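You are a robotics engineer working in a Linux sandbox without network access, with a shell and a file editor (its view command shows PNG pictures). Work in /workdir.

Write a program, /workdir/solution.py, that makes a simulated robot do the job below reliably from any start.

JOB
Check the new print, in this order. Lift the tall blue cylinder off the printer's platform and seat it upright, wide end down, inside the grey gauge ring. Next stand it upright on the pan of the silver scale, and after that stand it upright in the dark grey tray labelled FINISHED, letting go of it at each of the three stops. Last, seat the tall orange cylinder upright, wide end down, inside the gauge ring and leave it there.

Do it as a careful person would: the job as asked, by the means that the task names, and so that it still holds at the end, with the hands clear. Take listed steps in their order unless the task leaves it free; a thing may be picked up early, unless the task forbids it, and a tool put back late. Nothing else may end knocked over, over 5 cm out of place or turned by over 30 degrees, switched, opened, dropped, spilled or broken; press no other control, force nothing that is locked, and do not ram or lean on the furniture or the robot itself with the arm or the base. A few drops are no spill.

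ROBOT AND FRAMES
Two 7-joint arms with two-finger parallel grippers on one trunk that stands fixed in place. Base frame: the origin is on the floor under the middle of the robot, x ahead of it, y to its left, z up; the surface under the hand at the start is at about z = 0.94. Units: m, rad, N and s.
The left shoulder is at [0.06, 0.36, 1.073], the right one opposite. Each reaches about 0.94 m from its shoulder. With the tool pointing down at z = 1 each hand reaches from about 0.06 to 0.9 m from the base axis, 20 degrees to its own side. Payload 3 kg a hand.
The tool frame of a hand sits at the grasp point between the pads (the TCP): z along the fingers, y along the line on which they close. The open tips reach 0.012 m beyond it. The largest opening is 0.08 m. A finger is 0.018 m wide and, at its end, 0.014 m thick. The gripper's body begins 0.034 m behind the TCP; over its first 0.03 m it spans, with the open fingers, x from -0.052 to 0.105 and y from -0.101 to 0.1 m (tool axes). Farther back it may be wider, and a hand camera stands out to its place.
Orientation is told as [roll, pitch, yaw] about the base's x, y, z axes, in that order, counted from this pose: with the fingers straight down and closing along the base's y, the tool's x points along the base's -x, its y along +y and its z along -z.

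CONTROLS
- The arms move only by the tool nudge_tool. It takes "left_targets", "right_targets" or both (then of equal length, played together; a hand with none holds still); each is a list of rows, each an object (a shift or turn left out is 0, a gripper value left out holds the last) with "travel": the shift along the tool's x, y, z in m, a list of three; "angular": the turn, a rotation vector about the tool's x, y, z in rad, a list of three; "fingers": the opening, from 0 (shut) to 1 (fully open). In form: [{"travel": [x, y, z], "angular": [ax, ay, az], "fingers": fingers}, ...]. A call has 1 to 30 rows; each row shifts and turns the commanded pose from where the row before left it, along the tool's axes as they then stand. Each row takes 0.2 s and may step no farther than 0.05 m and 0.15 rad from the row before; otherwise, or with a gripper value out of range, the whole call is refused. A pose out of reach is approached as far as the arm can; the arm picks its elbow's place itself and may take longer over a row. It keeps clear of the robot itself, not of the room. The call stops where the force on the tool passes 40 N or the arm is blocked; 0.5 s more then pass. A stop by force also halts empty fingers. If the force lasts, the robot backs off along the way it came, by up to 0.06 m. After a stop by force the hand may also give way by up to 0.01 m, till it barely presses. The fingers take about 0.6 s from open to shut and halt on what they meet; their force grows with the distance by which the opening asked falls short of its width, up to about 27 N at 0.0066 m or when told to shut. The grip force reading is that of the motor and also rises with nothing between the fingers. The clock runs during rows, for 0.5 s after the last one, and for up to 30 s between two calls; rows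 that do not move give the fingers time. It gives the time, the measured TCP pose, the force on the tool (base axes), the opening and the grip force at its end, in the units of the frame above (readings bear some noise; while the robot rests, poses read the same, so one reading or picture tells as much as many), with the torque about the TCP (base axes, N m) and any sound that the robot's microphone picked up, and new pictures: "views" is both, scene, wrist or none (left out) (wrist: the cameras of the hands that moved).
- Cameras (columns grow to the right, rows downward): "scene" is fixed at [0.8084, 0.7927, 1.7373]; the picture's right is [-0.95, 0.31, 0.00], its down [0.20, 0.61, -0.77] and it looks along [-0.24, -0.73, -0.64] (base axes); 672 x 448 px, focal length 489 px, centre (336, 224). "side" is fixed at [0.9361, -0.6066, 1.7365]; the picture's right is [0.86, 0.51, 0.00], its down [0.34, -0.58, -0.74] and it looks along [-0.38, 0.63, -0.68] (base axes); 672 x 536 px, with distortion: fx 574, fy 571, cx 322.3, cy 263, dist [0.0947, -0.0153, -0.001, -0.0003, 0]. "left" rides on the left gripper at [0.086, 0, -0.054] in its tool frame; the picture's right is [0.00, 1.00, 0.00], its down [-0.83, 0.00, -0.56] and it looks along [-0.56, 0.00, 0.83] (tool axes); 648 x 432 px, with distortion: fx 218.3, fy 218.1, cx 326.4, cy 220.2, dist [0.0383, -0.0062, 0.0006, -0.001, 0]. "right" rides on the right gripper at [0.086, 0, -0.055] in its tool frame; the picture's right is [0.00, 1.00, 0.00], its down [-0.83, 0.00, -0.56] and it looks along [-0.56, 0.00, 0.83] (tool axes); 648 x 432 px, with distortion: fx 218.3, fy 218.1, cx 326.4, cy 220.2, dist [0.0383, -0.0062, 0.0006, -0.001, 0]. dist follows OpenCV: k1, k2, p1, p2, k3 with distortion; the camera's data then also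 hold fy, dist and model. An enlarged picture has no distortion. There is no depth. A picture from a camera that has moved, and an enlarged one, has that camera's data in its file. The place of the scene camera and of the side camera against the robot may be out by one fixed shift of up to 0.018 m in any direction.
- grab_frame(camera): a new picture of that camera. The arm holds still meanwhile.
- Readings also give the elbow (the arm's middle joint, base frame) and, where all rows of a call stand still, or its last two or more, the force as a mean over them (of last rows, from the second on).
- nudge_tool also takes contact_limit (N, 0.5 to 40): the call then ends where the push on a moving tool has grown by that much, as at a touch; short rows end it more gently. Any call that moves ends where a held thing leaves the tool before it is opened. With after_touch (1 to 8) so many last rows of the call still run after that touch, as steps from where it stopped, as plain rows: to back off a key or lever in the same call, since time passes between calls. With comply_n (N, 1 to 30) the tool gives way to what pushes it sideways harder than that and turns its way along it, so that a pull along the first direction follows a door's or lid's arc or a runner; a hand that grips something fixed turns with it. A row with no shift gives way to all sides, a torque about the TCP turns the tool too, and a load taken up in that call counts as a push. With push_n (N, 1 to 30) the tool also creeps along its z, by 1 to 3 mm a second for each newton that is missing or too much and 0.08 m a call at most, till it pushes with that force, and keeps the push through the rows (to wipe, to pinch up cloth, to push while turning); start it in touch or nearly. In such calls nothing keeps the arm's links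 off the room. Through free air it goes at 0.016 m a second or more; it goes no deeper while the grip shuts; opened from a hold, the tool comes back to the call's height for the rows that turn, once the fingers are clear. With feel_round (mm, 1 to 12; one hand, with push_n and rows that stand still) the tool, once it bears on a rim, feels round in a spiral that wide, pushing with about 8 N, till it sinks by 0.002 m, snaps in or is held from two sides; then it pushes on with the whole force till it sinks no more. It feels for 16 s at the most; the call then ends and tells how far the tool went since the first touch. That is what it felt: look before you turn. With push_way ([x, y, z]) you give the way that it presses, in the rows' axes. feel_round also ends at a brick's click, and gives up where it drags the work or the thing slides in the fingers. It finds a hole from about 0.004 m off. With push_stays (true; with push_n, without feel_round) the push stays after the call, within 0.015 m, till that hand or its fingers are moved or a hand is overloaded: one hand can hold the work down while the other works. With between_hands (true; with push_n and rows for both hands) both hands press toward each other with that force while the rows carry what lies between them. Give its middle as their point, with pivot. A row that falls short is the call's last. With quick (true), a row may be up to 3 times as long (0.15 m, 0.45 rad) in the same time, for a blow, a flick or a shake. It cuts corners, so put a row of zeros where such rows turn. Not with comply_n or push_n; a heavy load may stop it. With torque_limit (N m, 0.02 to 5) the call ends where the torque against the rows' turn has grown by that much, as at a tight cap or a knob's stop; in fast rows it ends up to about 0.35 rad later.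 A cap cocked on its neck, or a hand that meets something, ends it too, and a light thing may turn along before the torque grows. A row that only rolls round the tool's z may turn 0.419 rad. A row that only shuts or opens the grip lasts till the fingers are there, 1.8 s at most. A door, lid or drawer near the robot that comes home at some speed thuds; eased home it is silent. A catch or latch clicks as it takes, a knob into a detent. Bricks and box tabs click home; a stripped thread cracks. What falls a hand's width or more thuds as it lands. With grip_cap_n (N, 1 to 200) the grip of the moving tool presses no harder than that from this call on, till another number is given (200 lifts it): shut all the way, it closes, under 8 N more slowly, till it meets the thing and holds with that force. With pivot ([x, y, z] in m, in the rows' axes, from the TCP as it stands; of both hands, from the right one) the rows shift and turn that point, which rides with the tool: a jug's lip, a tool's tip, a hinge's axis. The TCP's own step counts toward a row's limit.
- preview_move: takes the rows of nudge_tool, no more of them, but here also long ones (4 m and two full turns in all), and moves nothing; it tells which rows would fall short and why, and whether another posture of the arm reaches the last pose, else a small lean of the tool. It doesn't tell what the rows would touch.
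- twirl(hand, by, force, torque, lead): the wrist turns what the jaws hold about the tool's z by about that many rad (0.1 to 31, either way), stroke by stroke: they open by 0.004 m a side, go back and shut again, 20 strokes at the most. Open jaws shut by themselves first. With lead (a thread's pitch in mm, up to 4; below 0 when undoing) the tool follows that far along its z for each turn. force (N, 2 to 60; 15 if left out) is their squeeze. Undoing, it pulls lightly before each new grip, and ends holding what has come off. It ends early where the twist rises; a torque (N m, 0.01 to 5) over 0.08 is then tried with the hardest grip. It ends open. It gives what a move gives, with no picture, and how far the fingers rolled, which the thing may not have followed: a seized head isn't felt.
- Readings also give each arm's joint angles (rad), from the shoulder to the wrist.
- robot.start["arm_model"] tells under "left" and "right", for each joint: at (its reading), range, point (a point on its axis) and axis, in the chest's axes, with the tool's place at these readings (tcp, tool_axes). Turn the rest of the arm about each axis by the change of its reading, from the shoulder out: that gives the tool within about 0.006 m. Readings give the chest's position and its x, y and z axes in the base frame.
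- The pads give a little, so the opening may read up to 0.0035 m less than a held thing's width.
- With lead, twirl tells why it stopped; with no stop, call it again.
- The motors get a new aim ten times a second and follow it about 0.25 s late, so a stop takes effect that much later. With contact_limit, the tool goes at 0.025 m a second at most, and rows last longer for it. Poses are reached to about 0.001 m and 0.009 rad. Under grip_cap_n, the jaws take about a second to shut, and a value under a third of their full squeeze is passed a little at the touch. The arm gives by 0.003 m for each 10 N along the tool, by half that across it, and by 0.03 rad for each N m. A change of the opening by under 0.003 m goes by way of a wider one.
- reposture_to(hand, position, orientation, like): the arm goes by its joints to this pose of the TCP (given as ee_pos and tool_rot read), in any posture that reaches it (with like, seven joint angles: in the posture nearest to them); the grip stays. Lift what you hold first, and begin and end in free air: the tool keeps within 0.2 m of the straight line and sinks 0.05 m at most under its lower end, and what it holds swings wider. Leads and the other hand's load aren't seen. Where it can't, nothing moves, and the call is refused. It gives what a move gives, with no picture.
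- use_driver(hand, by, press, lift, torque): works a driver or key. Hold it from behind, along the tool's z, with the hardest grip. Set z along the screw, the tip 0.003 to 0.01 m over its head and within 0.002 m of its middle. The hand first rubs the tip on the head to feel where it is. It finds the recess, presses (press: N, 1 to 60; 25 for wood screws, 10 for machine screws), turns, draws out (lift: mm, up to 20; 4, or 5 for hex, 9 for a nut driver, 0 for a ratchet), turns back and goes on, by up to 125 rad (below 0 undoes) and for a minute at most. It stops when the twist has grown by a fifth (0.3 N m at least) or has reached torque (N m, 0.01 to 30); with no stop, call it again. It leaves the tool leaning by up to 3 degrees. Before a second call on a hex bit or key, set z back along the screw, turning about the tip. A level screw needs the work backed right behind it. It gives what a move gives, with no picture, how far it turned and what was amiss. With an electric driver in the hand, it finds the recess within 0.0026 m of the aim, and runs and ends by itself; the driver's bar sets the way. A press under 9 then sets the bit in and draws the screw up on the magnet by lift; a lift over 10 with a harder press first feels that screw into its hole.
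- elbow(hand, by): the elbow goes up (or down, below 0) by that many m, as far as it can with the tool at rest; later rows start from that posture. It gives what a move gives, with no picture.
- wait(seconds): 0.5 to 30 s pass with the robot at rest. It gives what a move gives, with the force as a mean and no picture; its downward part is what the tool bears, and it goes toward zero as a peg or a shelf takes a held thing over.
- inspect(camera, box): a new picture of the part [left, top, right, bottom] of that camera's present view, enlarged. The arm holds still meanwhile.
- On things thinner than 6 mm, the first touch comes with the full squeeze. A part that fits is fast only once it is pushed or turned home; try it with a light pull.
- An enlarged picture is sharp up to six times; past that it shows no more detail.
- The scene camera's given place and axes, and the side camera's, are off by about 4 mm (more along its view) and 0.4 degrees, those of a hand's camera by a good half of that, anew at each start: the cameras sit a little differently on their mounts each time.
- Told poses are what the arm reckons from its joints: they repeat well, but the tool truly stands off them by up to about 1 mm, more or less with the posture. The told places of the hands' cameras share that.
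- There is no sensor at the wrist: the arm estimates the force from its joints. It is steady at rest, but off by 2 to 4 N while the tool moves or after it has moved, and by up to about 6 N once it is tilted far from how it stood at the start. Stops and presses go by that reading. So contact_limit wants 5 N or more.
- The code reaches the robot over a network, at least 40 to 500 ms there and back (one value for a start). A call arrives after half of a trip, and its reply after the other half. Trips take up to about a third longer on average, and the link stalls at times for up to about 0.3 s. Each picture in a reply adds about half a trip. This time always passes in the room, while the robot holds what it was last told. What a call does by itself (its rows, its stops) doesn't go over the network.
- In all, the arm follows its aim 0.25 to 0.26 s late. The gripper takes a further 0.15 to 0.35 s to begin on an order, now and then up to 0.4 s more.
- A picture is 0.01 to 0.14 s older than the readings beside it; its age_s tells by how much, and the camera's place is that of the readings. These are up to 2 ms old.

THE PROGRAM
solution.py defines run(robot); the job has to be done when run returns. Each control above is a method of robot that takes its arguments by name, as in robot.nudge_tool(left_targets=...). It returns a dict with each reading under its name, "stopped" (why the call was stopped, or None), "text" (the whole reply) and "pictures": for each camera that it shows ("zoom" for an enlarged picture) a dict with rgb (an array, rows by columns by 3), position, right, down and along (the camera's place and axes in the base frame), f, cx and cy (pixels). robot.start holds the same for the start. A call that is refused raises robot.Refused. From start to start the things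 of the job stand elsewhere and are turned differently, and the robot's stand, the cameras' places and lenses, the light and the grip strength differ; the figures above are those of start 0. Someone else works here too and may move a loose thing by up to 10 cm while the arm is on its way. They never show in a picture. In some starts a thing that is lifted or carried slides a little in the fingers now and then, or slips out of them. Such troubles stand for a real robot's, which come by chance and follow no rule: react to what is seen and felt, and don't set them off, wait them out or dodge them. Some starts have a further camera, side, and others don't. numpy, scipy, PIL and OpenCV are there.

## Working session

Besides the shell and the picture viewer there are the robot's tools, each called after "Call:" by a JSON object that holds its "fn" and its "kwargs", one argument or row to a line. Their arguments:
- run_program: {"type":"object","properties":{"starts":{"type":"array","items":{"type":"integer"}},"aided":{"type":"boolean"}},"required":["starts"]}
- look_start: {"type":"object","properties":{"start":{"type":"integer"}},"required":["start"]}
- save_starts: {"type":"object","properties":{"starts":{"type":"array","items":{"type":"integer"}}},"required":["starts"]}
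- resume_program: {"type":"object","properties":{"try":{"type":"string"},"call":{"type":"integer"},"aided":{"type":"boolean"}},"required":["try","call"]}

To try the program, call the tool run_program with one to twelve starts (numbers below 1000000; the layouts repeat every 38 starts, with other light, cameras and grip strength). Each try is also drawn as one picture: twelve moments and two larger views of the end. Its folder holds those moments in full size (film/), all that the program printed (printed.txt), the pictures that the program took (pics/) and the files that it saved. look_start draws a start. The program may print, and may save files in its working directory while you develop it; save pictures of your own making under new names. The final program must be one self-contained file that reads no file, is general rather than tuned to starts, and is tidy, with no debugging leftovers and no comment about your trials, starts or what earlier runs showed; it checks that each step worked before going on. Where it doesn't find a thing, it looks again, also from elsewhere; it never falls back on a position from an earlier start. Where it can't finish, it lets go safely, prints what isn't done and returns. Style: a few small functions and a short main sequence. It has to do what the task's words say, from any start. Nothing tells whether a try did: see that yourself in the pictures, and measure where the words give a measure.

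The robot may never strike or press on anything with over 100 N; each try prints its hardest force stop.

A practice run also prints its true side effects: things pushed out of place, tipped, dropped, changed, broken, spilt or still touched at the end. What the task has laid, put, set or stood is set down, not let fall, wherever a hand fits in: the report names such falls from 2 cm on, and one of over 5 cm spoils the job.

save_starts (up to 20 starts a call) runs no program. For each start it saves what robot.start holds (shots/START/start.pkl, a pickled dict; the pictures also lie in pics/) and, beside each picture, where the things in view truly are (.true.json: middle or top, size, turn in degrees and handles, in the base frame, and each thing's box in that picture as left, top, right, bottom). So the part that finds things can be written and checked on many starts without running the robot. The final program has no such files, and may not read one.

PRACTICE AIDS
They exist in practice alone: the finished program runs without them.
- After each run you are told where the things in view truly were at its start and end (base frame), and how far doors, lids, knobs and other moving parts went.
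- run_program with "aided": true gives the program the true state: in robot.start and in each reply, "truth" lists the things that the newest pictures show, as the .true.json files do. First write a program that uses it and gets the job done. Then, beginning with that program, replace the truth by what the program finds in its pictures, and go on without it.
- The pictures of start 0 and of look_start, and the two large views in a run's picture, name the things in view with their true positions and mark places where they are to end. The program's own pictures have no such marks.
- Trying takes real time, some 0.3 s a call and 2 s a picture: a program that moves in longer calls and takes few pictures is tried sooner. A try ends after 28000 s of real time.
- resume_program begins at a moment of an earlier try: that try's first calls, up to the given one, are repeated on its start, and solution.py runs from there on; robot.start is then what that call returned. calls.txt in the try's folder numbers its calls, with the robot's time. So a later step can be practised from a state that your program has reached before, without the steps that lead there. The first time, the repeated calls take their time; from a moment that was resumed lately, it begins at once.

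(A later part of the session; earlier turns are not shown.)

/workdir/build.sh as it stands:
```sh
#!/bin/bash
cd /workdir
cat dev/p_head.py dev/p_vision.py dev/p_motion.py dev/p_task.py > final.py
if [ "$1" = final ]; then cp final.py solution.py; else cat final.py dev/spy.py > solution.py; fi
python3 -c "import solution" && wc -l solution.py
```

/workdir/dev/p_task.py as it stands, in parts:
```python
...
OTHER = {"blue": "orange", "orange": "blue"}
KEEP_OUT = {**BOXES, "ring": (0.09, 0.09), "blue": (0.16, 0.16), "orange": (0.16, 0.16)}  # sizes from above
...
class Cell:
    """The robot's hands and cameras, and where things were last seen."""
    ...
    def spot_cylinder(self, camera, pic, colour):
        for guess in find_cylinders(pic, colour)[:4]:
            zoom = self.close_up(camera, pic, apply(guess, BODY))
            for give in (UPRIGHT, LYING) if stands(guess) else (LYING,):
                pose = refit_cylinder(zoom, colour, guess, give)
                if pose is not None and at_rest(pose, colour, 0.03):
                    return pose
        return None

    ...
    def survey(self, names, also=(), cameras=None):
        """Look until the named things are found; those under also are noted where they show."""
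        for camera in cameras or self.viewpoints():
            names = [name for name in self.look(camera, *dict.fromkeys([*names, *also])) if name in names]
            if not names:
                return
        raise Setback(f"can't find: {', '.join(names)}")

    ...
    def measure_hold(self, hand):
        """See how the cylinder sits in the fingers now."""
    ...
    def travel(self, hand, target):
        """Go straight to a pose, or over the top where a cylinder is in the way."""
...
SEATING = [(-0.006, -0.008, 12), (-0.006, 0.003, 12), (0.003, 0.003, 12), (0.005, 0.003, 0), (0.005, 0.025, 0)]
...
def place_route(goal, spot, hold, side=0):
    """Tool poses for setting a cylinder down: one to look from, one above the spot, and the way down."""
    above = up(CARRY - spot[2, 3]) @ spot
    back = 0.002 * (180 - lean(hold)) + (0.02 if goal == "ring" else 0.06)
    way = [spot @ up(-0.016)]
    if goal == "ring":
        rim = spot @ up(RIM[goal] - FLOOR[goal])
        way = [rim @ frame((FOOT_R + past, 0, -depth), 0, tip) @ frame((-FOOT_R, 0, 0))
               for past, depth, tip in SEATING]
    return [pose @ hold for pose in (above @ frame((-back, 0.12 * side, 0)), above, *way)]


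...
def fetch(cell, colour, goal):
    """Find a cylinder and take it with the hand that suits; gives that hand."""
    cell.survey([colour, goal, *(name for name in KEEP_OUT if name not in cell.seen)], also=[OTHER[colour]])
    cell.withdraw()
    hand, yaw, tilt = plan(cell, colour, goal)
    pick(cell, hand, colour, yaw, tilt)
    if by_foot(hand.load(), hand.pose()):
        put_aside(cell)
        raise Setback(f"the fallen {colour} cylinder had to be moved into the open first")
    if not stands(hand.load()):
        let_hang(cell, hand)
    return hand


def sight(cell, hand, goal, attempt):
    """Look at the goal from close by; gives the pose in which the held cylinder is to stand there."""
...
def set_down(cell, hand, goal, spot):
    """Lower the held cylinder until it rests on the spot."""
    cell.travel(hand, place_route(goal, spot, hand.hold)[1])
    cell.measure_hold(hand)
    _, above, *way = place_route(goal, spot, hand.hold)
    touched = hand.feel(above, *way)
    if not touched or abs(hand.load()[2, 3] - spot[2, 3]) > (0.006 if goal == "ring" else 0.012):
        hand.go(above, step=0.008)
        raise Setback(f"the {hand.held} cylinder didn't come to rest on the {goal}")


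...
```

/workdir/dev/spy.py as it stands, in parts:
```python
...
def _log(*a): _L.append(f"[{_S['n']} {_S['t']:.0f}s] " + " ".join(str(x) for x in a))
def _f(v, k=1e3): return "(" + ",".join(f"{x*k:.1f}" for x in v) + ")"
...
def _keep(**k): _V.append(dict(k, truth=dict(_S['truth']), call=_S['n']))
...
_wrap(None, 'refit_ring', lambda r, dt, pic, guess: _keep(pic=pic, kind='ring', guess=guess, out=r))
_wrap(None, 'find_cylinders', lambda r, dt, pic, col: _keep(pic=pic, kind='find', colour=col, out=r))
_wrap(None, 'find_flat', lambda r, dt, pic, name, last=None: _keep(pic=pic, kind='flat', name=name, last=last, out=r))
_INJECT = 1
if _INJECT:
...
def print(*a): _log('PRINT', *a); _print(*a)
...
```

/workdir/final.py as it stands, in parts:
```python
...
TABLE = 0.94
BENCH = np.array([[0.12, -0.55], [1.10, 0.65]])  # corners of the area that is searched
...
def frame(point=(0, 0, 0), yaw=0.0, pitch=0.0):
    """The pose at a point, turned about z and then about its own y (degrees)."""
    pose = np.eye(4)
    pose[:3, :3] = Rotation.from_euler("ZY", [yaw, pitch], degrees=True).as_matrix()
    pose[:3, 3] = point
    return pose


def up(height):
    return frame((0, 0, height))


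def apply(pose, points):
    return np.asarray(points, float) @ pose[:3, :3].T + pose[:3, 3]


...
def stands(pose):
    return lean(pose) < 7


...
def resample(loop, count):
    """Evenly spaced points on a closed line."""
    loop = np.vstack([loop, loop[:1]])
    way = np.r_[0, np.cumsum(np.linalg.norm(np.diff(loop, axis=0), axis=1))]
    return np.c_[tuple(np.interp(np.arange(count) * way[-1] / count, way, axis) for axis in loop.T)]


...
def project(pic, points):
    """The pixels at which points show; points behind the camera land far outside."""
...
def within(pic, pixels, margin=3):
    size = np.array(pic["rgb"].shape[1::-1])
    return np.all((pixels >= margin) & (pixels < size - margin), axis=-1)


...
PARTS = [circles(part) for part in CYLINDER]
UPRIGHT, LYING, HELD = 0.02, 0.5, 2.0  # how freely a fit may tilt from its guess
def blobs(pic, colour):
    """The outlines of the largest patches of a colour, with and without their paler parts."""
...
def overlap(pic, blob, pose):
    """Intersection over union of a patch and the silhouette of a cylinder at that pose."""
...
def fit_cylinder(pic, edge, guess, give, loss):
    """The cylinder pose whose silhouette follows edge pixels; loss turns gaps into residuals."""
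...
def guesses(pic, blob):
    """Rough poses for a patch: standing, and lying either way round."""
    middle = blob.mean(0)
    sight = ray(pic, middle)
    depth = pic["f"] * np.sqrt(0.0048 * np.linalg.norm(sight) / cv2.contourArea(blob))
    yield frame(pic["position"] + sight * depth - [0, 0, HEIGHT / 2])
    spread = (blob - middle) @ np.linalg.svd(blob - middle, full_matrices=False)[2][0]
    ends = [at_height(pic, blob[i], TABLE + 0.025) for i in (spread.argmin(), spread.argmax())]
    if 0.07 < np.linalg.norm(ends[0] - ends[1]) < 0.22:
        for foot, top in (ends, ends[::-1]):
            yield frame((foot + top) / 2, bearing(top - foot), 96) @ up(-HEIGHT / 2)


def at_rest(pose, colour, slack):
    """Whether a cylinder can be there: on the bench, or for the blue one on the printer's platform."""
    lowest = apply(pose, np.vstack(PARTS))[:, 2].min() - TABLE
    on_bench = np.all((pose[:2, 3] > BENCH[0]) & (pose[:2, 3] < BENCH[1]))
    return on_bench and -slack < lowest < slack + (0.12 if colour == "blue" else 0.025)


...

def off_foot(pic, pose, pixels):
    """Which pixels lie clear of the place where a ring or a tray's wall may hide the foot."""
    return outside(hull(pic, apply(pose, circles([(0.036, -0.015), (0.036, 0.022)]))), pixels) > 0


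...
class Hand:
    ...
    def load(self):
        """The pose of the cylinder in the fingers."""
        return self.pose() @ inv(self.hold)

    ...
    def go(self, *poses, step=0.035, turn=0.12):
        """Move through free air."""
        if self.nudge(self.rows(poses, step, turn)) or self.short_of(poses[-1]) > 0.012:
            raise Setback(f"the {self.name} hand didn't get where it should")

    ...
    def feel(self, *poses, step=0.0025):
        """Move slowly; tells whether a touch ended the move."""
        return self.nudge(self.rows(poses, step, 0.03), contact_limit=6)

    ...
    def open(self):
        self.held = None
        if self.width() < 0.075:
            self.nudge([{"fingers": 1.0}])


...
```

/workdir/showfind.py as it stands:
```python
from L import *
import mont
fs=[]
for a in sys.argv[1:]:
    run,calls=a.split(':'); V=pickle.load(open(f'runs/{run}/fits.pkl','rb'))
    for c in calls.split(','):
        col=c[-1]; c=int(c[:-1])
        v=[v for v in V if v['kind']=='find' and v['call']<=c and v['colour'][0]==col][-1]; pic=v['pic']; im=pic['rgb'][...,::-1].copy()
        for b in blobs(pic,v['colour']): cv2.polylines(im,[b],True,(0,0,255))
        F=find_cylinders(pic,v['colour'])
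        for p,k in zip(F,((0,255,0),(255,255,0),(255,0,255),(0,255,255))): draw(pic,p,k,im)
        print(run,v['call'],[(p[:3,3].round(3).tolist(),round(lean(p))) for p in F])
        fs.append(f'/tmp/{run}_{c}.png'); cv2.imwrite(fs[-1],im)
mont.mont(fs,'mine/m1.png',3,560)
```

View /workdir/mine/m1.png

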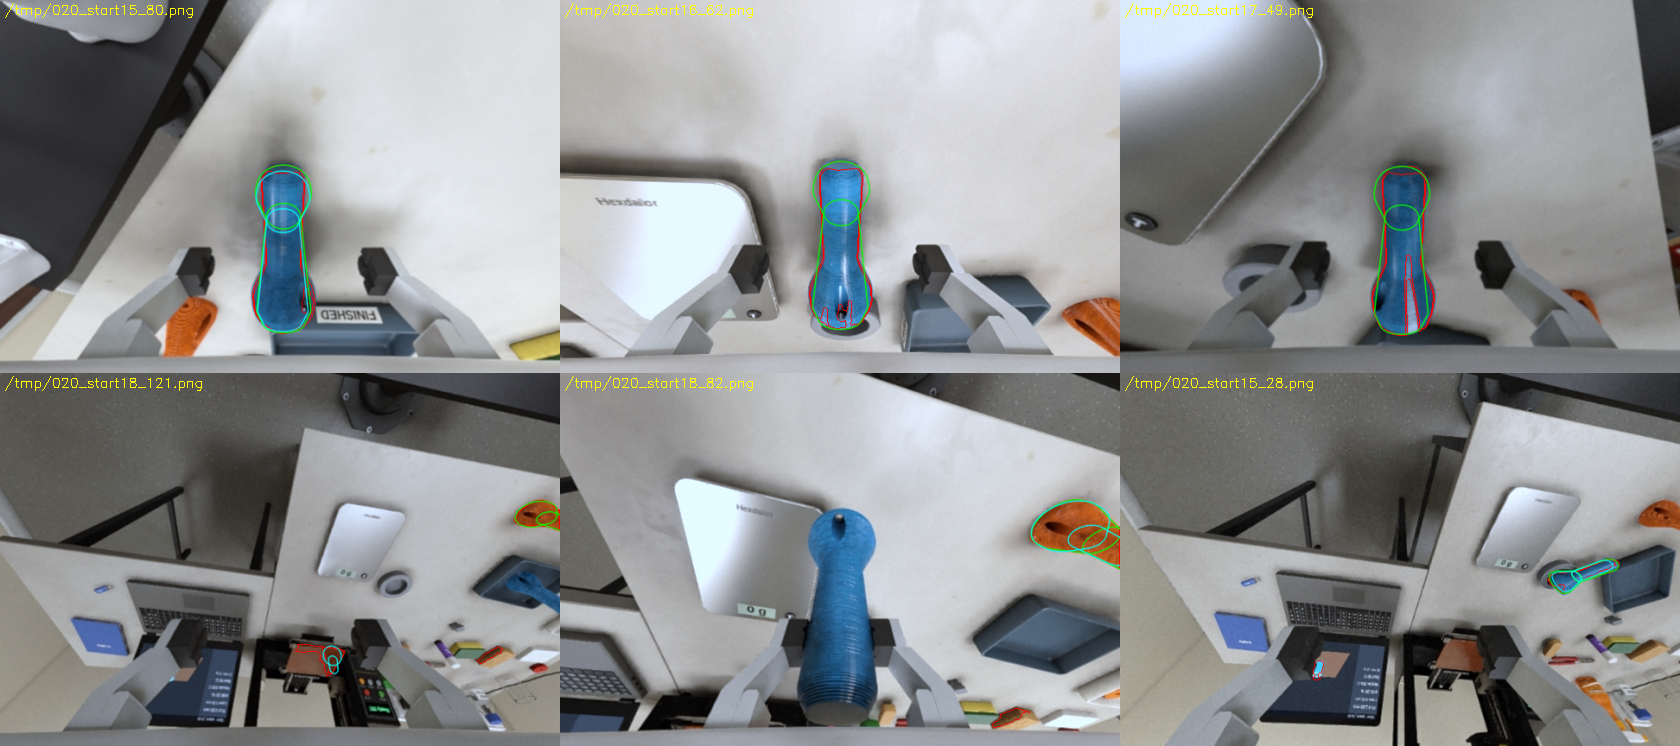

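```bash
cd /workdir && python3 - <<'E'
p='dev/p_vision.py'; s=open(p).read()
s=s.replace("if 0.07 < np.linalg.norm(ends[0] - ends[1]) < 0.22:","if 0.07 < np.linalg.norm(ends[0] - ends[1]) < 0.35:")
a=s.index('def at_rest('); b=s.index('def off_foot(')
s=s[:a]+'''def plausible(pic, pose, colour, slack):
    """Whether a cylinder shows well enough at a pose, and can be there: only the blue one in the printer."""
    points = apply(pose, np.vstack(PARTS))
    in_view = within(pic, project(pic, points)).mean() > (0.6 if stands(pose) else 0.97)
    on_bench = np.all((pose[:2, 3] > BENCH[0]) & (pose[:2, 3] < BENCH[1]))
    return in_view and on_bench and -slack < points[:, 2].min() - TABLE < slack + (0.12 if colour == "blue" else 0.025)


def find_cylinders(pic, colour, last=None):
    """Rough poses of what may be the cylinder of that colour, the likeliest first."""
    found = []
    for blob in blobs(pic, colour):
        if last is not None and plausible(pic, last, colour, 0.06):
            found.append((overlap(pic, blob, last) + 0.15, last))
        for guess in guesses(pic, blob):
            pose = fit_cylinder(pic, resample(blob, 120), guess, UPRIGHT if stands(guess) else LYING, mild)
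            if plausible(pic, pose, colour, 0.06):
                found.append((overlap(pic, blob, pose) - 0.05 * (not stands(pose)), pose))
    return [pose for score, pose in sorted(found, key=lambda f: -f[0]) if score > 0.62]


'''+s[b:]
open(p,'w').write(s)
p='dev/p_task.py'; s=open(p).read()
s=s.replace("find_cylinders(pic, colour)[:4]","find_cylinders(pic, colour, self.seen.get(colour))[:4]")
s=s.replace("at_rest(pose, colour, 0.03)","plausible(pic, pose, colour, 0.025)")
s=s.replace("cell.survey([colour, goal, *(name for name in KEEP_OUT if name not in cell.seen)], also=[OTHER[colour]])",
 "cell.survey([name for name in KEEP_OUT if name == colour or name not in cell.seen], also=[goal, OTHER[colour]])")
s=s.replace("way = [spot @ up(-0.016)]","way = [spot @ up(0.016), spot @ up(-0.016)]")
s=s.replace('''    _, above, *way = place_route(goal, spot, hand.hold)
    touched = hand.feel(above, *way)
''','''    _, above, entry, *way = place_route(goal, spot, hand.hold)
    touched = hand.feel(above, entry, step=0.005) or hand.feel(*way)
''')
open(p,'w').write(s)
p='dev/spy.py'; s=open(p).read()
s=s.replace("lambda r, dt, pic, col: _keep(pic=pic, kind='find', colour=col, out=r)","lambda r, dt, pic, col, last=None: _keep(pic=pic, kind='find', colour=col, last=last, out=r)")
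open(p,'w').write(s)
E
sed -i "s/F=find_cylinders(pic,v\['colour'\])/F=find_cylinders(pic,v['colour'],v.get('last'))/" showfind.py
cat > dev/e7.py <<'E'

VARIANTS = dict(
 A=[(-0.006, -0.008, 12), (-0.006, 0.003, 12), (0.003, 0.003, 12), (0.005, 0.003, 0), (0.005, 0.025, 0)],
 B=[(-0.006, -0.008, 12), (-0.006, 0.003, 12), (0.001, 0.003, 12), (0.003, 0.003, 6), (0.006, 0.003, 0), (0.006, 0.025, 0)],
 C=[(-0.006, -0.008, 12), (-0.006, 0.004, 12), (0.002, 0.004, 12), (0.004, 0.0035, 6), (0.007, 0.0035, 1), (0.008, 0.007, 0), (0.008, 0.025, 0)])
def run(robot):
    cell = Cell(robot); hand = fetch(cell, 'blue', 'ring'); rng = np.random.default_rng(5)
    spot = sight(cell, hand, 'ring', 0); home = spot.copy(); res = {k: '' for k in VARIANTS}
    cell.travel(hand, place_route('ring', spot, hand.hold)[1]); cell.measure_hold(hand)
    for i in range(14):
        e = rng.uniform(-1, 1, 3) * [.003, .003, .002]
        for k, v in VARIANTS.items():
            SEATING[:] = v
            _, above, entry, *way = place_route('ring', spot @ frame(e), hand.hold)
            hand.go(above); hand.go(entry, step=.012); t = hand.feel(*way, step=.003); d = hand.load()[2, 3] - spot[2, 3]
            ok = t and abs(d) < .006; res[k] += '.' if ok else 'X'
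            _log(k, _f(e), ok, round(d * 1e3, 1))
            if ok:
                now = hand.pose(); back = frame(np.r_[home[:2, 3] - hand.load()[:2, 3], .003]) @ now
                hand.go(up(.003) @ now, back, step=.004); spot[:2, 3] = hand.load()[:2, 3]; hand.go(up(.05) @ back, step=.008)
                if k == 'C' and i % 3 == 2: cell.measure_hold(hand)
            else:
                hand.go(above, step=.008); spot = sight(cell, hand, 'ring', 0)
                cell.travel(hand, place_route('ring', spot, hand.hold)[1]); cell.measure_hold(hand)
    print(res)
E
sed -i 's/^_INJECT = 1/_INJECT = None/' dev/spy.py; ./build.sh; cat final.py dev/e7.py dev/spy.py > solution.py
```

```text
952 solution.py
```

Call:
{"fn": "run_program", "kwargs": {
  "starts": [18,5],
  "aided": true
}}

```text
start 18: the program ran to its end; ended at 535 s after 247 calls; force stops 0; side effects: blue cylinder is still touched; picture: runs/021_start18/film.png
truly, at the start (base frame, m): cylinder middle [0.96, -0.267, 1.113], turned 90.0 degrees; gauge ring top [0.63, -0.08, 0.946], turned 90.0 degrees; bench scale pan top [0.512, -0.25, 0.958], turned 90.0 degrees; finished tray top [0.56, 0.266, 0.944], turned -95.0 degrees; cylinder middle [0.375, 0.125, 1.009], turned 2.0 degrees; finished tray middle [0.56, 0.266, 0.957], turned -95.0 degrees; bench scale middle [0.53, -0.25, 0.949], turned 90.0 degrees; bench scale tare button middle [0.616, -0.195, 0.959], slid to -0.0 (shut 0.0, open 0.002)
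truly, at the end (base frame, m): cylinder middle [0.633, -0.08, 1.068], turned 110.0 degrees; gauge ring top [0.633, -0.079, 0.946], turned 85.0 degrees; bench scale pan top [0.512, -0.25, 0.958], turned 90.0 degrees; finished tray top [0.56, 0.266, 0.944], turned -95.0 degrees; cylinder middle [0.375, 0.125, 1.009], turned 2.0 degrees; gauge ring middle [0.633, -0.079, 0.952], turned 85.0 degrees; bench scale tare button middle [0.616, -0.195, 0.959], slid to -0.0 (shut 0.0, open 0.002); bench scale middle [0.53, -0.25, 0.949], turned 90.0 degrees; printer stop key middle [0.981, -0.088, 1.112], slid to -0.0 (shut 0.0, open 0.003); printer heat key middle [0.981, -0.093, 1.078], slid to -0.0 (shut 0.0, open 0.003); printer park key middle [0.981, -0.062, 1.078], slid to -0.0 (shut 0.0, open 0.003); printer print key middle [0.981, -0.036, 1.112], slid to -0.0 (shut 0.0, open 0.003); printer home key middle [0.981, -0.031, 1.078], slid to -0.0 (shut 0.0, open 0.003); printer power switch middle [0.979, -0.045, 1.009], turned to 12.0 degrees (shut -12.0, open 12.0); cube with shifted layers middle [0.781, 0.227, 0.952], turned 136.0 degrees; print platform middle [0.96, -0.268, 1.036], slid to 0.0 (shut 0.0, open 0.16)
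truly, parts that move: bench scale tare button slides from 0 (shut) to 2 (open) mm: -0 at the start, -0 to -0 on the way, -0 at the end; print head slides from -5 (shut) to 125 (open) mm: -0 at the start, -0 to -0 on the way, -0 at the end; filament feed lever turns from 0 (shut) to 60 (open) degrees: -0 at the start, -0 to -0 on the way, -0 at the end; upright cable chain slides from -2 (shut) to 168 (open) mm: 0 at the start, 0 to 0 on the way, 0 at the end; print platform slides from 0 (shut) to 160 (open) mm: 0 at the start, 0 to 0 on the way, 0 at the end; printer gantry slides from 0 (shut) to 168 (open) mm: 0 at the start, 0 to 0.1 on the way, 0.1 at the end; printer stop key slides from 0 (shut) to 3 (open) mm: -0 at the start, -0 to -0 on the way, -0 at the end; printer heat key slides from 0 (shut) to 3 (open) mm: -0 at the start, -0 to -0 on the way, -0 at the end
{'A': '..............', 'B': '..............', 'C': '.......X......'}

start 5: the program ran to its end; ended at 511 s after 259 calls; force stops 0; side effects: blue cylinder is still touched; picture: runs/021_start5/film.png
truly, at the start (base frame, m): cylinder middle [0.86, -0.167, 1.113], turned 90.0 degrees; gauge ring top [0.53, 0.02, 0.946], turned 90.0 degrees; bench scale pan top [0.412, -0.15, 0.958], turned 90.0 degrees; finished tray top [0.55, 0.192, 0.944], turned -14.0 degrees; cylinder middle [0.27, 0.036, 1.009], turned -179.0 degrees; print head middle [0.954, -0.123, 1.289], slid to -0.0 (shut -0.005, open 0.125); print platform middle [0.86, -0.167, 1.036], slid to 0.0 (shut 0.0, open 0.16); bench scale tare button middle [0.516, -0.095, 0.959], slid to -0.0 (shut 0.0, open 0.002); finished tray middle [0.55, 0.192, 0.957], turned -14.0 degrees; bench scale middle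 [0.43, -0.15, 0.949], turned 90.0 degrees; gauge ring middle [0.53, 0.02, 0.952], turned 90.0 degrees
truly, at the end (base frame, m): cylinder middle [0.53, 0.023, 1.068], turned 116.0 degrees; gauge ring top [0.531, 0.021, 0.946], turned 82.0 degrees; bench scale pan top [0.412, -0.15, 0.958], turned 90.0 degrees; finished tray top [0.55, 0.192, 0.944], turned -14.0 degrees; cylinder middle [0.27, 0.036, 1.009], turned -179.0 degrees; gauge ring middle [0.531, 0.021, 0.952], turned 82.0 degrees; bench scale tare button middle [0.516, -0.095, 0.959], slid to -0.0 (shut 0.0, open 0.002); finished tray middle [0.55, 0.192, 0.957], turned -14.0 degrees; bench scale middle [0.43, -0.15, 0.949], turned 90.0 degrees; printer stop key middle [0.881, 0.012, 1.112], slid to -0.0 (shut 0.0, open 0.003); printer heat key middle [0.881, 0.007, 1.078], slid to -0.0 (shut 0.0, open 0.003); printer park key middle [0.881, 0.038, 1.078], slid to -0.0 (shut 0.0, open 0.003); printer print key middle [0.881, 0.064, 1.112], slid to -0.0 (shut 0.0, open 0.003); printer home key middle [0.881, 0.069, 1.078], slid to -0.0 (shut 0.0, open 0.003); printer power switch middle [0.879, 0.055, 1.009], turned to 12.0 degrees (shut -12.0, open 12.0); cube with shifted layers middle [0.681, 0.327, 0.952], turned 136.0 degrees
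truly, parts that move: print head slides from -5 (shut) to 125 (open) mm: -0 at the start, -0 to -0 on the way, -0 at the end; print platform slides from 0 (shut) to 160 (open) mm: 0 at the start, 0 to 0 on the way, 0 at the end; bench scale tare button slides from 0 (shut) to 2 (open) mm: -0 at the start, -0 to -0 on the way, -0 at the end; upright cable chain slides from -2 (shut) to 168 (open) mm: 0 at the start, 0 to 0 on the way, 0 at the end; printer gantry slides from 0 (shut) to 168 (open) mm: 0 at the start, 0 to 0.1 on the way, 0.1 at the end; printer stop key slides from 0 (shut) to 3 (open) mm: -0 at the start, -0 to -0 on the way, -0 at the end; printer heat key slides from 0 (shut) to 3 (open) mm: -0 at the start, -0 to -0 on the way, -0 at the end; printer park key slides from 0 (shut) to 3 (open) mm: -0 at the start, -0 to -0 on the way, -0 at the end
{'A': '....X.........', 'B': '..........X...', 'C': '..............'}
```

```bash
cd /workdir && cat build.sh && ls runs | tail -10 && wc -l dev/*.py && cat dev/p_head.py dev/p_vision.py
```

```text
#!/bin/bash
cd /workdir
cat dev/p_head.py dev/p_vision.py dev/p_motion.py dev/p_task.py > final.py
if [ "$1" = final ]; then cp final.py solution.py; else cat final.py dev/spy.py > solution.py; fi
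python3 -c "import solution" && wc -l solution.py
016_start10
017_start10
018_start10
019_start10
020_start15
020_start16
020_start17
020_start18
021_start18
021_start5
   30 dev/e1.py
   25 dev/e2.py
   21 dev/e3.py
   24 dev/e4.py
   21 dev/e5.py
    5 dev/e6.py
   25 dev/e7.py
   65 dev/lib0.py
   29 dev/p_head.py
   90 dev/p_motion.py
  382 dev/p_task.py
  362 dev/p_vision.py
   89 dev/spy.py
 1168 total
"""Check a print: blue cylinder to gauge ring, scale and tray, then orange cylinder to the ring.

Things are found by fitting their known shapes to the pictures. A pose is a 4 x 4 matrix in the
base frame. A cylinder's pose lies in the middle of its foot, with z along its axis and x pointing
away from the hand that takes it.
"""
import cv2
import numpy as np
from numpy.linalg import inv
from scipy.ndimage import map_coordinates
from scipy.optimize import least_squares
from scipy.spatial.transform import Rotation

TABLE = 0.94
BENCH = np.array([[0.12, -0.55], [1.10, 0.65]])  # corners of the area that is searched

# The cylinder is two convex parts, each given as circles (radius, height).
FOOT_R, STEM_R, HEIGHT = 0.0316, 0.0161, 0.138
CYLINDER = ([(FOOT_R, 0.0), (FOOT_R, 0.011), (0.0164, 0.0484)],
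            [(0.0164, 0.0484), (STEM_R, 0.1315), (0.0118, HEIGHT)])
COLOURS = {"blue": ((97, 108, 20), (110, 255, 255)), "orange": ((4, 125, 45), (16, 255, 255))}  # HSV

BORE_R, RING_R = 0.032, 0.047
RIM = {"ring": 0.024, "scale": 0.018, "tray": 0.035}  # heights over the table
FLOOR = {"ring": 0.006, "scale": 0.018, "tray": 0.004}
BOXES = {"scale": (0.22, 0.17), "tray": (0.196, 0.136)}
DISPLAY_AT, PAN_AT = 0.086, -0.018  # along the scale, from its middle


# ---------------------------------------------------------------- geometry

def frame(point=(0, 0, 0), yaw=0.0, pitch=0.0):
    """The pose at a point, turned about z and then about its own y (degrees)."""
    pose = np.eye(4)
    pose[:3, :3] = Rotation.from_euler("ZY", [yaw, pitch], degrees=True).as_matrix()
    pose[:3, 3] = point
    return pose


def up(height):
    return frame((0, 0, height))


def apply(pose, points):
    return np.asarray(points, float) @ pose[:3, :3].T + pose[:3, 3]


def circles(rings, count=48):
    """Points on circles (radius, height) round the z axis."""
    angle = np.linspace(0, 2 * np.pi, count, endpoint=False)
    return np.vstack([np.c_[r * np.cos(angle), r * np.sin(angle), np.full(count, h)] for r, h in rings])


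def bearing(vector):
    return np.degrees(np.arctan2(vector[1], vector[0]))


def lean(pose):
    """The angle between a pose's z axis and the vertical, in degrees."""
    return np.degrees(np.arccos(np.clip(pose[2, 2], -1, 1)))


def stands(pose):
    return lean(pose) < 7


def on_platform(pose):
    return pose[2, 3] > TABLE + 0.07


def apart(a, b):
    """The distance between two poses, as seen from above."""
    return np.linalg.norm(a[:2, 3] - b[:2, 3])


def between(poses, step, turn):
    """The straight way through poses, in steps of at most that length and angle."""
    way = [poses[0]]
    for a, b in zip(poses, poses[1:]):
        spin = Rotation.from_matrix(a[:3, :3].T @ b[:3, :3]).as_rotvec()
        count = int(max(np.linalg.norm(b[:3, 3] - a[:3, 3]) / step, np.linalg.norm(spin) / turn)) + 1
        for share in np.arange(1, count + 1) / count:
            way.append(frame((1 - share) * a[:3, 3] + share * b[:3, 3]))
            way[-1][:3, :3] = a[:3, :3] @ Rotation.from_rotvec(share * spin).as_matrix()
    return way


def normals(loop):
    """Unit normals of a closed line in a plane."""
    along = np.roll(loop, -1, 0) - np.roll(loop, 1, 0)
    return along[:, 1::-1] * [1, -1] / (np.linalg.norm(along, axis=1, keepdims=True) + 1e-12)


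def resample(loop, count):
    """Evenly spaced points on a closed line."""
    loop = np.vstack([loop, loop[:1]])
    way = np.r_[0, np.cumsum(np.linalg.norm(np.diff(loop, axis=0), axis=1))]
    return np.c_[tuple(np.interp(np.arange(count) * way[-1] / count, way, axis) for axis in loop.T)]


# ---------------------------------------------------------------- pictures

def project(pic, points):
    """The pixels at which points show; points behind the camera land far outside."""
    offset = points - pic["position"]
    depth = np.maximum(offset @ pic["along"], 1e-4)
    x, y = offset @ pic["right"] / depth, offset @ pic["down"] / depth
    k1, k2, p1, p2, k3 = pic.get("dist", np.zeros(5))
    r2 = np.minimum(x * x + y * y, 4.0)
    gain = 1 + r2 * (k1 + r2 * (k2 + r2 * k3))
    u = x * gain + 2 * p1 * np.clip(x * y, -2, 2) + p2 * (r2 + 2 * np.minimum(x * x, 4))
    v = y * gain + 2 * p2 * np.clip(x * y, -2, 2) + p1 * (r2 + 2 * np.minimum(y * y, 4))
    return np.stack([pic["cx"] + pic["f"] * u, pic["cy"] + pic.get("fy", pic["f"]) * v], -1)


def ray(pic, pixel):
    """The line of sight through a pixel, scaled to unit depth (distortion left aside)."""
    x, y = (pixel - np.array([pic["cx"], pic["cy"]])) / pic["f"]
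    return pic["along"] + x * pic["right"] + y * pic["down"]


def at_height(pic, pixel, z):
    sight = ray(pic, pixel)
    return pic["position"] + sight * (z - pic["position"][2]) / min(sight[2], -0.01)


def within(pic, pixels, margin=3):
    size = np.array(pic["rgb"].shape[1::-1])
    return np.all((pixels >= margin) & (pixels < size - margin), axis=-1)


def colour_at(pic, pose, points):
    """The median colour at points given in a thing's frame."""
    pixels = project(pic, apply(pose, points))
    pixels = pixels[within(pic, pixels)].astype(int)
    return np.median(pic["rgb"][pixels[:, 1], pixels[:, 0]], axis=0) + 1 if len(pixels) else np.ones(3)


def colour_gain(pic):
    """The gains for red, green and blue that turn the bench top grey."""
    bench = colour_at(pic, frame((0.5, 0, TABLE)), circles([(r, 0) for r in np.arange(0.03, 0.3, 0.03)]))
    return bench.mean() / bench


def balanced(pic, gain):
    return dict(pic, rgb=np.clip(pic["rgb"] * gain, 0, 255).astype(np.uint8))


def snap(pic, pixels, spans):
    """Move each pixel to the strongest colour edge within plus or minus its span."""
    line = pixels[:, None] + np.linspace(-1, 1, 41)[:, None] * spans[:, None]
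    image = cv2.GaussianBlur(pic["rgb"].astype(np.float32), (0, 0), 1)
    colours = np.stack([map_coordinates(image[..., c], line[..., ::-1].T, mode="nearest") for c in range(3)])
    strength = np.linalg.norm(np.gradient(colours, axis=1), axis=0)
    return line[np.arange(len(line)), strength.argmax(0)]


def hull(pic, points):
    pixels = project(pic, points)
    return pixels[cv2.convexHull(pixels.astype(np.float32), returnPoints=False)[:, 0]]


def outside(polygon, pixels):
    """How far pixels lie outside a convex polygon (below 0: inside)."""
    side = np.roll(polygon, -1, 0) - polygon
    normal = side[:, ::-1] * [1, -1] / (np.linalg.norm(side, axis=1, keepdims=True) + 1e-12)
    return (pixels @ normal.T - (polygon * normal).sum(1)).max(1)


# ---------------------------------------------------------------- finding cylinders

PARTS = [circles(part) for part in CYLINDER]
UPRIGHT, LYING, HELD = 0.02, 0.5, 2.0  # how freely a fit may tilt from its guess


def blobs(pic, colour):
    """The outlines of the largest patches of a colour, with and without their paler parts."""
    hsv = cv2.cvtColor(cv2.GaussianBlur(pic["rgb"], (0, 0), 0.8), cv2.COLOR_RGB2HSV)
    glints = np.ones((2 * int(pic["f"] / 110) + 1,) * 2)
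    low, high = np.array(COLOURS[colour])
    found = {}
    for purer in (40, 0):
        mask = cv2.morphologyEx(cv2.inRange(hsv, low + [0, purer, 0], high), cv2.MORPH_CLOSE, glints)
        for blob in cv2.findContours(mask, cv2.RETR_EXTERNAL, cv2.CHAIN_APPROX_NONE)[0]:
            if cv2.contourArea(blob) > 150:
                found[tuple(np.floor_divide(cv2.boundingRect(blob), 2 * len(glints)))] = blob[:, 0]
    return sorted(found.values(), key=cv2.contourArea)[::-1][:12]


def overlap(pic, blob, pose):
    """Intersection over union of a patch and the silhouette of a cylinder at that pose."""
    seen, model = np.zeros((2,) + pic["rgb"].shape[:2], np.uint8)
    cv2.fillPoly(seen, [blob], 1)
    for part in PARTS:
        corners = np.clip(hull(pic, apply(pose, part)), -5000, 5000)
        cv2.fillPoly(model, [corners.round().astype(np.int32)], 1)
    return (seen & model).sum() / (seen | model).sum()


def gaps(pic, pose, pixels):
    """How far pixels lie outside the silhouette of a cylinder at that pose."""
    return np.minimum(*(outside(hull(pic, apply(pose, part)), pixels) for part in PARTS))


def fit_cylinder(pic, edge, guess, give, loss):
    """The cylinder pose whose silhouette follows edge pixels; loss turns gaps into residuals."""
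    edge = edge[within(pic, edge)]

    def posed(change):
        step = frame(change[:3] + [0, 0, HEIGHT / 2])
        step[:3, :3] = Rotation.from_rotvec([*change[3:], 0]).as_matrix()
        return guess @ step @ up(-HEIGHT / 2)

    fit = least_squares(lambda c: np.r_[loss(gaps(pic, posed(c), edge)), 25 * c[3:] / give], np.zeros(5),
                        x_scale=[1, 1, 1, 15, 15], ftol=1e-3, max_nfev=30)
    return posed(fit.x)


def mild(gap):
    """A loss that grows in proportion to large gaps."""
    return gap / (1 + gap * gap) ** 0.25


def strict(gap):
    """A loss that all but ignores large gaps."""
    return np.sign(gap) * np.sqrt(np.log1p(gap * gap))


def enclosing(gap):
    """A loss that forgives pixels inside the silhouette, where parts are hidden or shiny."""
    return np.where(gap < 0, strict(gap), mild(gap))


def guesses(pic, blob):
    """Rough poses for a patch: standing, and lying either way round."""
    middle = blob.mean(0)
    sight = ray(pic, middle)
    depth = pic["f"] * np.sqrt(0.0048 * np.linalg.norm(sight) / cv2.contourArea(blob))
    yield frame(pic["position"] + sight * depth - [0, 0, HEIGHT / 2])
    spread = (blob - middle) @ np.linalg.svd(blob - middle, full_matrices=False)[2][0]
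    ends = [at_height(pic, blob[i], TABLE + 0.025) for i in (spread.argmin(), spread.argmax())]
    if 0.07 < np.linalg.norm(ends[0] - ends[1]) < 0.35:
        for foot, top in (ends, ends[::-1]):
            yield frame((foot + top) / 2, bearing(top - foot), 96) @ up(-HEIGHT / 2)


def plausible(pic, pose, colour, slack):
    """Whether a cylinder shows well enough at a pose, and can be there: only the blue one in the printer."""
    points = apply(pose, np.vstack(PARTS))
    in_view = within(pic, project(pic, points)).mean() > (0.6 if stands(pose) else 0.97)
    on_bench = np.all((pose[:2, 3] > BENCH[0]) & (pose[:2, 3] < BENCH[1]))
    return in_view and on_bench and -slack < points[:, 2].min() - TABLE < slack + (0.12 if colour == "blue" else 0.025)


def find_cylinders(pic, colour, last=None):
    """Rough poses of what may be the cylinder of that colour, the likeliest first."""
    found = []
    for blob in blobs(pic, colour):
        if last is not None and plausible(pic, last, colour, 0.06):
            found.append((overlap(pic, blob, last) + 0.15, last))
        for guess in guesses(pic, blob):
            pose = fit_cylinder(pic, resample(blob, 120), guess, UPRIGHT if stands(guess) else LYING, mild)
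            if plausible(pic, pose, colour, 0.06):
                found.append((overlap(pic, blob, pose) - 0.05 * (not stands(pose)), pose))
    return [pose for score, pose in sorted(found, key=lambda f: -f[0]) if score > 0.62]


def off_foot(pic, pose, pixels):
    """Which pixels lie clear of the place where a ring or a tray's wall may hide the foot."""
    return outside(hull(pic, apply(pose, circles([(0.036, -0.015), (0.036, 0.022)]))), pixels) > 0


def polish(pic, pose, give):
    """Fit a cylinder to the picture's edges near its silhouette; gives the share that agrees, and the pose."""
    for reach in (8, 4, 4):
        loops = [resample(hull(pic, apply(pose, part)), 150) for part in PARTS]
        pixels, across = np.vstack(loops), np.vstack([normals(loop) for loop in loops])
        shown = (gaps(pic, pose, pixels) > -0.5) & within(pic, pixels)
        if shown.sum() < 60:
            return 0, pose
        edge = snap(pic, pixels[shown], across[shown] * reach)
        pose = fit_cylinder(pic, edge, pose, give, strict)
    counts = np.where(off_foot(pic, pose, edge) | (give != UPRIGHT), 1, 0.25)
    return np.average(np.abs(gaps(pic, pose, edge)) < 1, weights=counts), pose


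def refit_cylinder(pic, colour, guess, give):
    """The exact pose of a cylinder that is expected near a pose, or None."""
    blob = max(blobs(pic, colour), key=lambda b: overlap(pic, b, guess), default=None)
    if blob is None or overlap(pic, blob, guess) < 0.2:
        return None
    edge = resample(blob, 200)
    starts = [fit_cylinder(pic, edge, guess, give, loss) for loss in (strict, mild, enclosing)]
    upper = edge[off_foot(pic, starts[0], edge)]
    if give == UPRIGHT and len(upper) > 30:
        starts += [fit_cylinder(pic, upper, guess, give, loss) for loss in (strict, enclosing)]
    support, pose = max((polish(pic, start, give) for start in starts), key=lambda fit: fit[0])
    return pose if support + overlap(pic, blob, pose) > 1.35 else None


# ---------------------------------------------------------------- finding ring, scale and tray

CELL = 0.0025  # size of a pixel in the view from above


def outlines(name):
    """The closed edges on top of a flat thing, round its middle."""
    if name == "ring":
        return [circles([(r, 0)], 60) for r in (BORE_R, RING_R - 0.001)]
    corners = np.array([[1, 1, 0], [-1, 1, 0], [-1, -1, 0], [1, -1, 0], [1, 1, 0]]) * [*BOXES[name], 0] / 2
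    return [np.vstack([np.linspace(a, b, 50)[4:-4] for a, b in zip(corners, corners[1:])])]


def edge_map(pic, z):
    """Edges as seen from above at a height: unit vectors at twice their angle, faded where weak."""
    x, y = np.meshgrid(*(np.arange(lo, hi, CELL) for lo, hi in BENCH.T))
    pixels = project(pic, np.dstack([x, y, np.full_like(x, z)])).astype(np.float32)
    view = cv2.remap(np.log(pic["rgb"] + np.float32(20)), pixels, None, cv2.INTER_LINEAR,
                     borderMode=cv2.BORDER_REPLICATE)
    gy, gx = np.gradient(cv2.GaussianBlur(view, (0, 0), 0.8), axis=(0, 1))
    doubled = np.dstack([(gx * gx - gy * gy).mean(2), (2 * gx * gy).mean(2)])
    fade = within(pic, pixels) / ((gx * gx + gy * gy).mean(2) + 0.015 ** 2)
    return (doubled * fade[..., None]).astype(np.float32)


def matches(edges, name, yaw):
    """For each place, how well the thing's outline, turned by yaw, lies on the edges."""
    loops = [apply(frame(yaw=yaw), loop) for loop in outlines(name)]
    nx, ny = np.vstack([normals(loop) for loop in loops]).T
    cells = (np.vstack(loops)[:, :2] / CELL).round().astype(int)
    half = np.abs(cells).max()
    kernel = np.zeros((2 * half + 1, 2 * half + 1, 2), np.float32)
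    np.add.at(kernel, (cells[:, 1] + half, cells[:, 0] + half), np.c_[nx * nx - ny * ny, 2 * nx * ny])
    return sum(cv2.filter2D(edges[..., c], -1, kernel[..., c], borderType=cv2.BORDER_CONSTANT)
               for c in range(2)) / len(cells)


def display_green(pic, pose):
    """How much greener the place of the scale's display is than its pan."""
    patch = circles([(0.004, 0), (0.008, 0)]) * [1, 3, 1]
    r, g, b = colour_at(pic, pose, patch + [DISPLAY_AT, 0, 0]) / colour_at(pic, pose, patch + [0.05, 0, 0])
    return g / np.sqrt(r * b)


def looks_like(pic, name, pose):
    """Whether the colours within an outline suit the thing."""
    face = colour_at(pic, pose, outlines(name)[-1] * 0.85)
    shade = face.mean() / colour_at(pic, pose, circles([(0.15, -RIM[name])])).mean()
    blueness = face[2] / face[0]
    if name == "ring":
        return 0.85 < blueness < 1.4
    if shade < 0.8 and blueness > 1.22:
        return name == "tray"
    return name == "scale" and shade > 0.45 and display_green(pic, pose) > 1.02


def find_flat(pic, name, last=None):
    """The pose of the top of the ring, scale or tray, or None. Where it was last, it may be part hidden."""
    edges = 0.75 * edge_map(pic, TABLE + RIM[name]) + 0.25 * edge_map(pic, TABLE + 0.003)
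    peaks = []
    for yaw in [0] if name == "ring" else range(0, 180, 3):
        score = matches(edges, name, yaw)
        rows, columns = np.nonzero((score > 0.45) & (score == cv2.dilate(score, np.ones((9, 9)))))
        peaks += [(score[r, c], *(BENCH[0] + CELL * np.array([c, r])), yaw) for r, c in zip(rows, columns)]
    for score, x, y, yaw in sorted(peaks, reverse=True):
        both = [frame((x, y, TABLE + RIM[name]), yaw + turn) for turn in (0, 180)]
        if last is not None and apart(both[0], last) < 0.02:
            return max(both, key=lambda p: p[:, 0] @ last[:, 0])
        pose = max(both, key=lambda p: display_green(pic, p))
        in_view = within(pic, project(pic, apply(pose, outlines(name)[-1]))).mean() > 0.85
        if in_view and score > (0.68 if name == "tray" else 0.6) and looks_like(pic, name, pose):
            return pose
    return None


def refit_ring(pic, guess):
    """The exact pose of the ring's rim from the edge of its bore in an enlarged picture, or None."""
    bore = circles([(BORE_R, -0.0007)], 120)
    centre = guess[:3, 3]
    per_metre = pic["f"] / ((centre - pic["position"]) @ pic["along"])
    for reach, trust in ((0.007, 1.0), (0.004, 0.3), (0.002, 0.0)):
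        pixels = project(pic, centre + bore)
        edge = snap(pic, pixels, project(pic, centre + bore * (1 + reach / BORE_R)) - pixels)
        edge = edge[within(pic, edge)]
        if len(edge) < 80:
            return None
        fit = least_squares(lambda c: np.r_[outside(hull(pic, c + bore), edge) / per_metre,
                                            np.full(10, trust * (c[2] - guess[2, 3]))],
                            centre, loss="cauchy", f_scale=reach / 6, gtol=None)
        centre = fit.x
    return frame(centre) if np.mean(np.abs(fit.fun[:-10]) < 0.0003) > 0.6 else None
```

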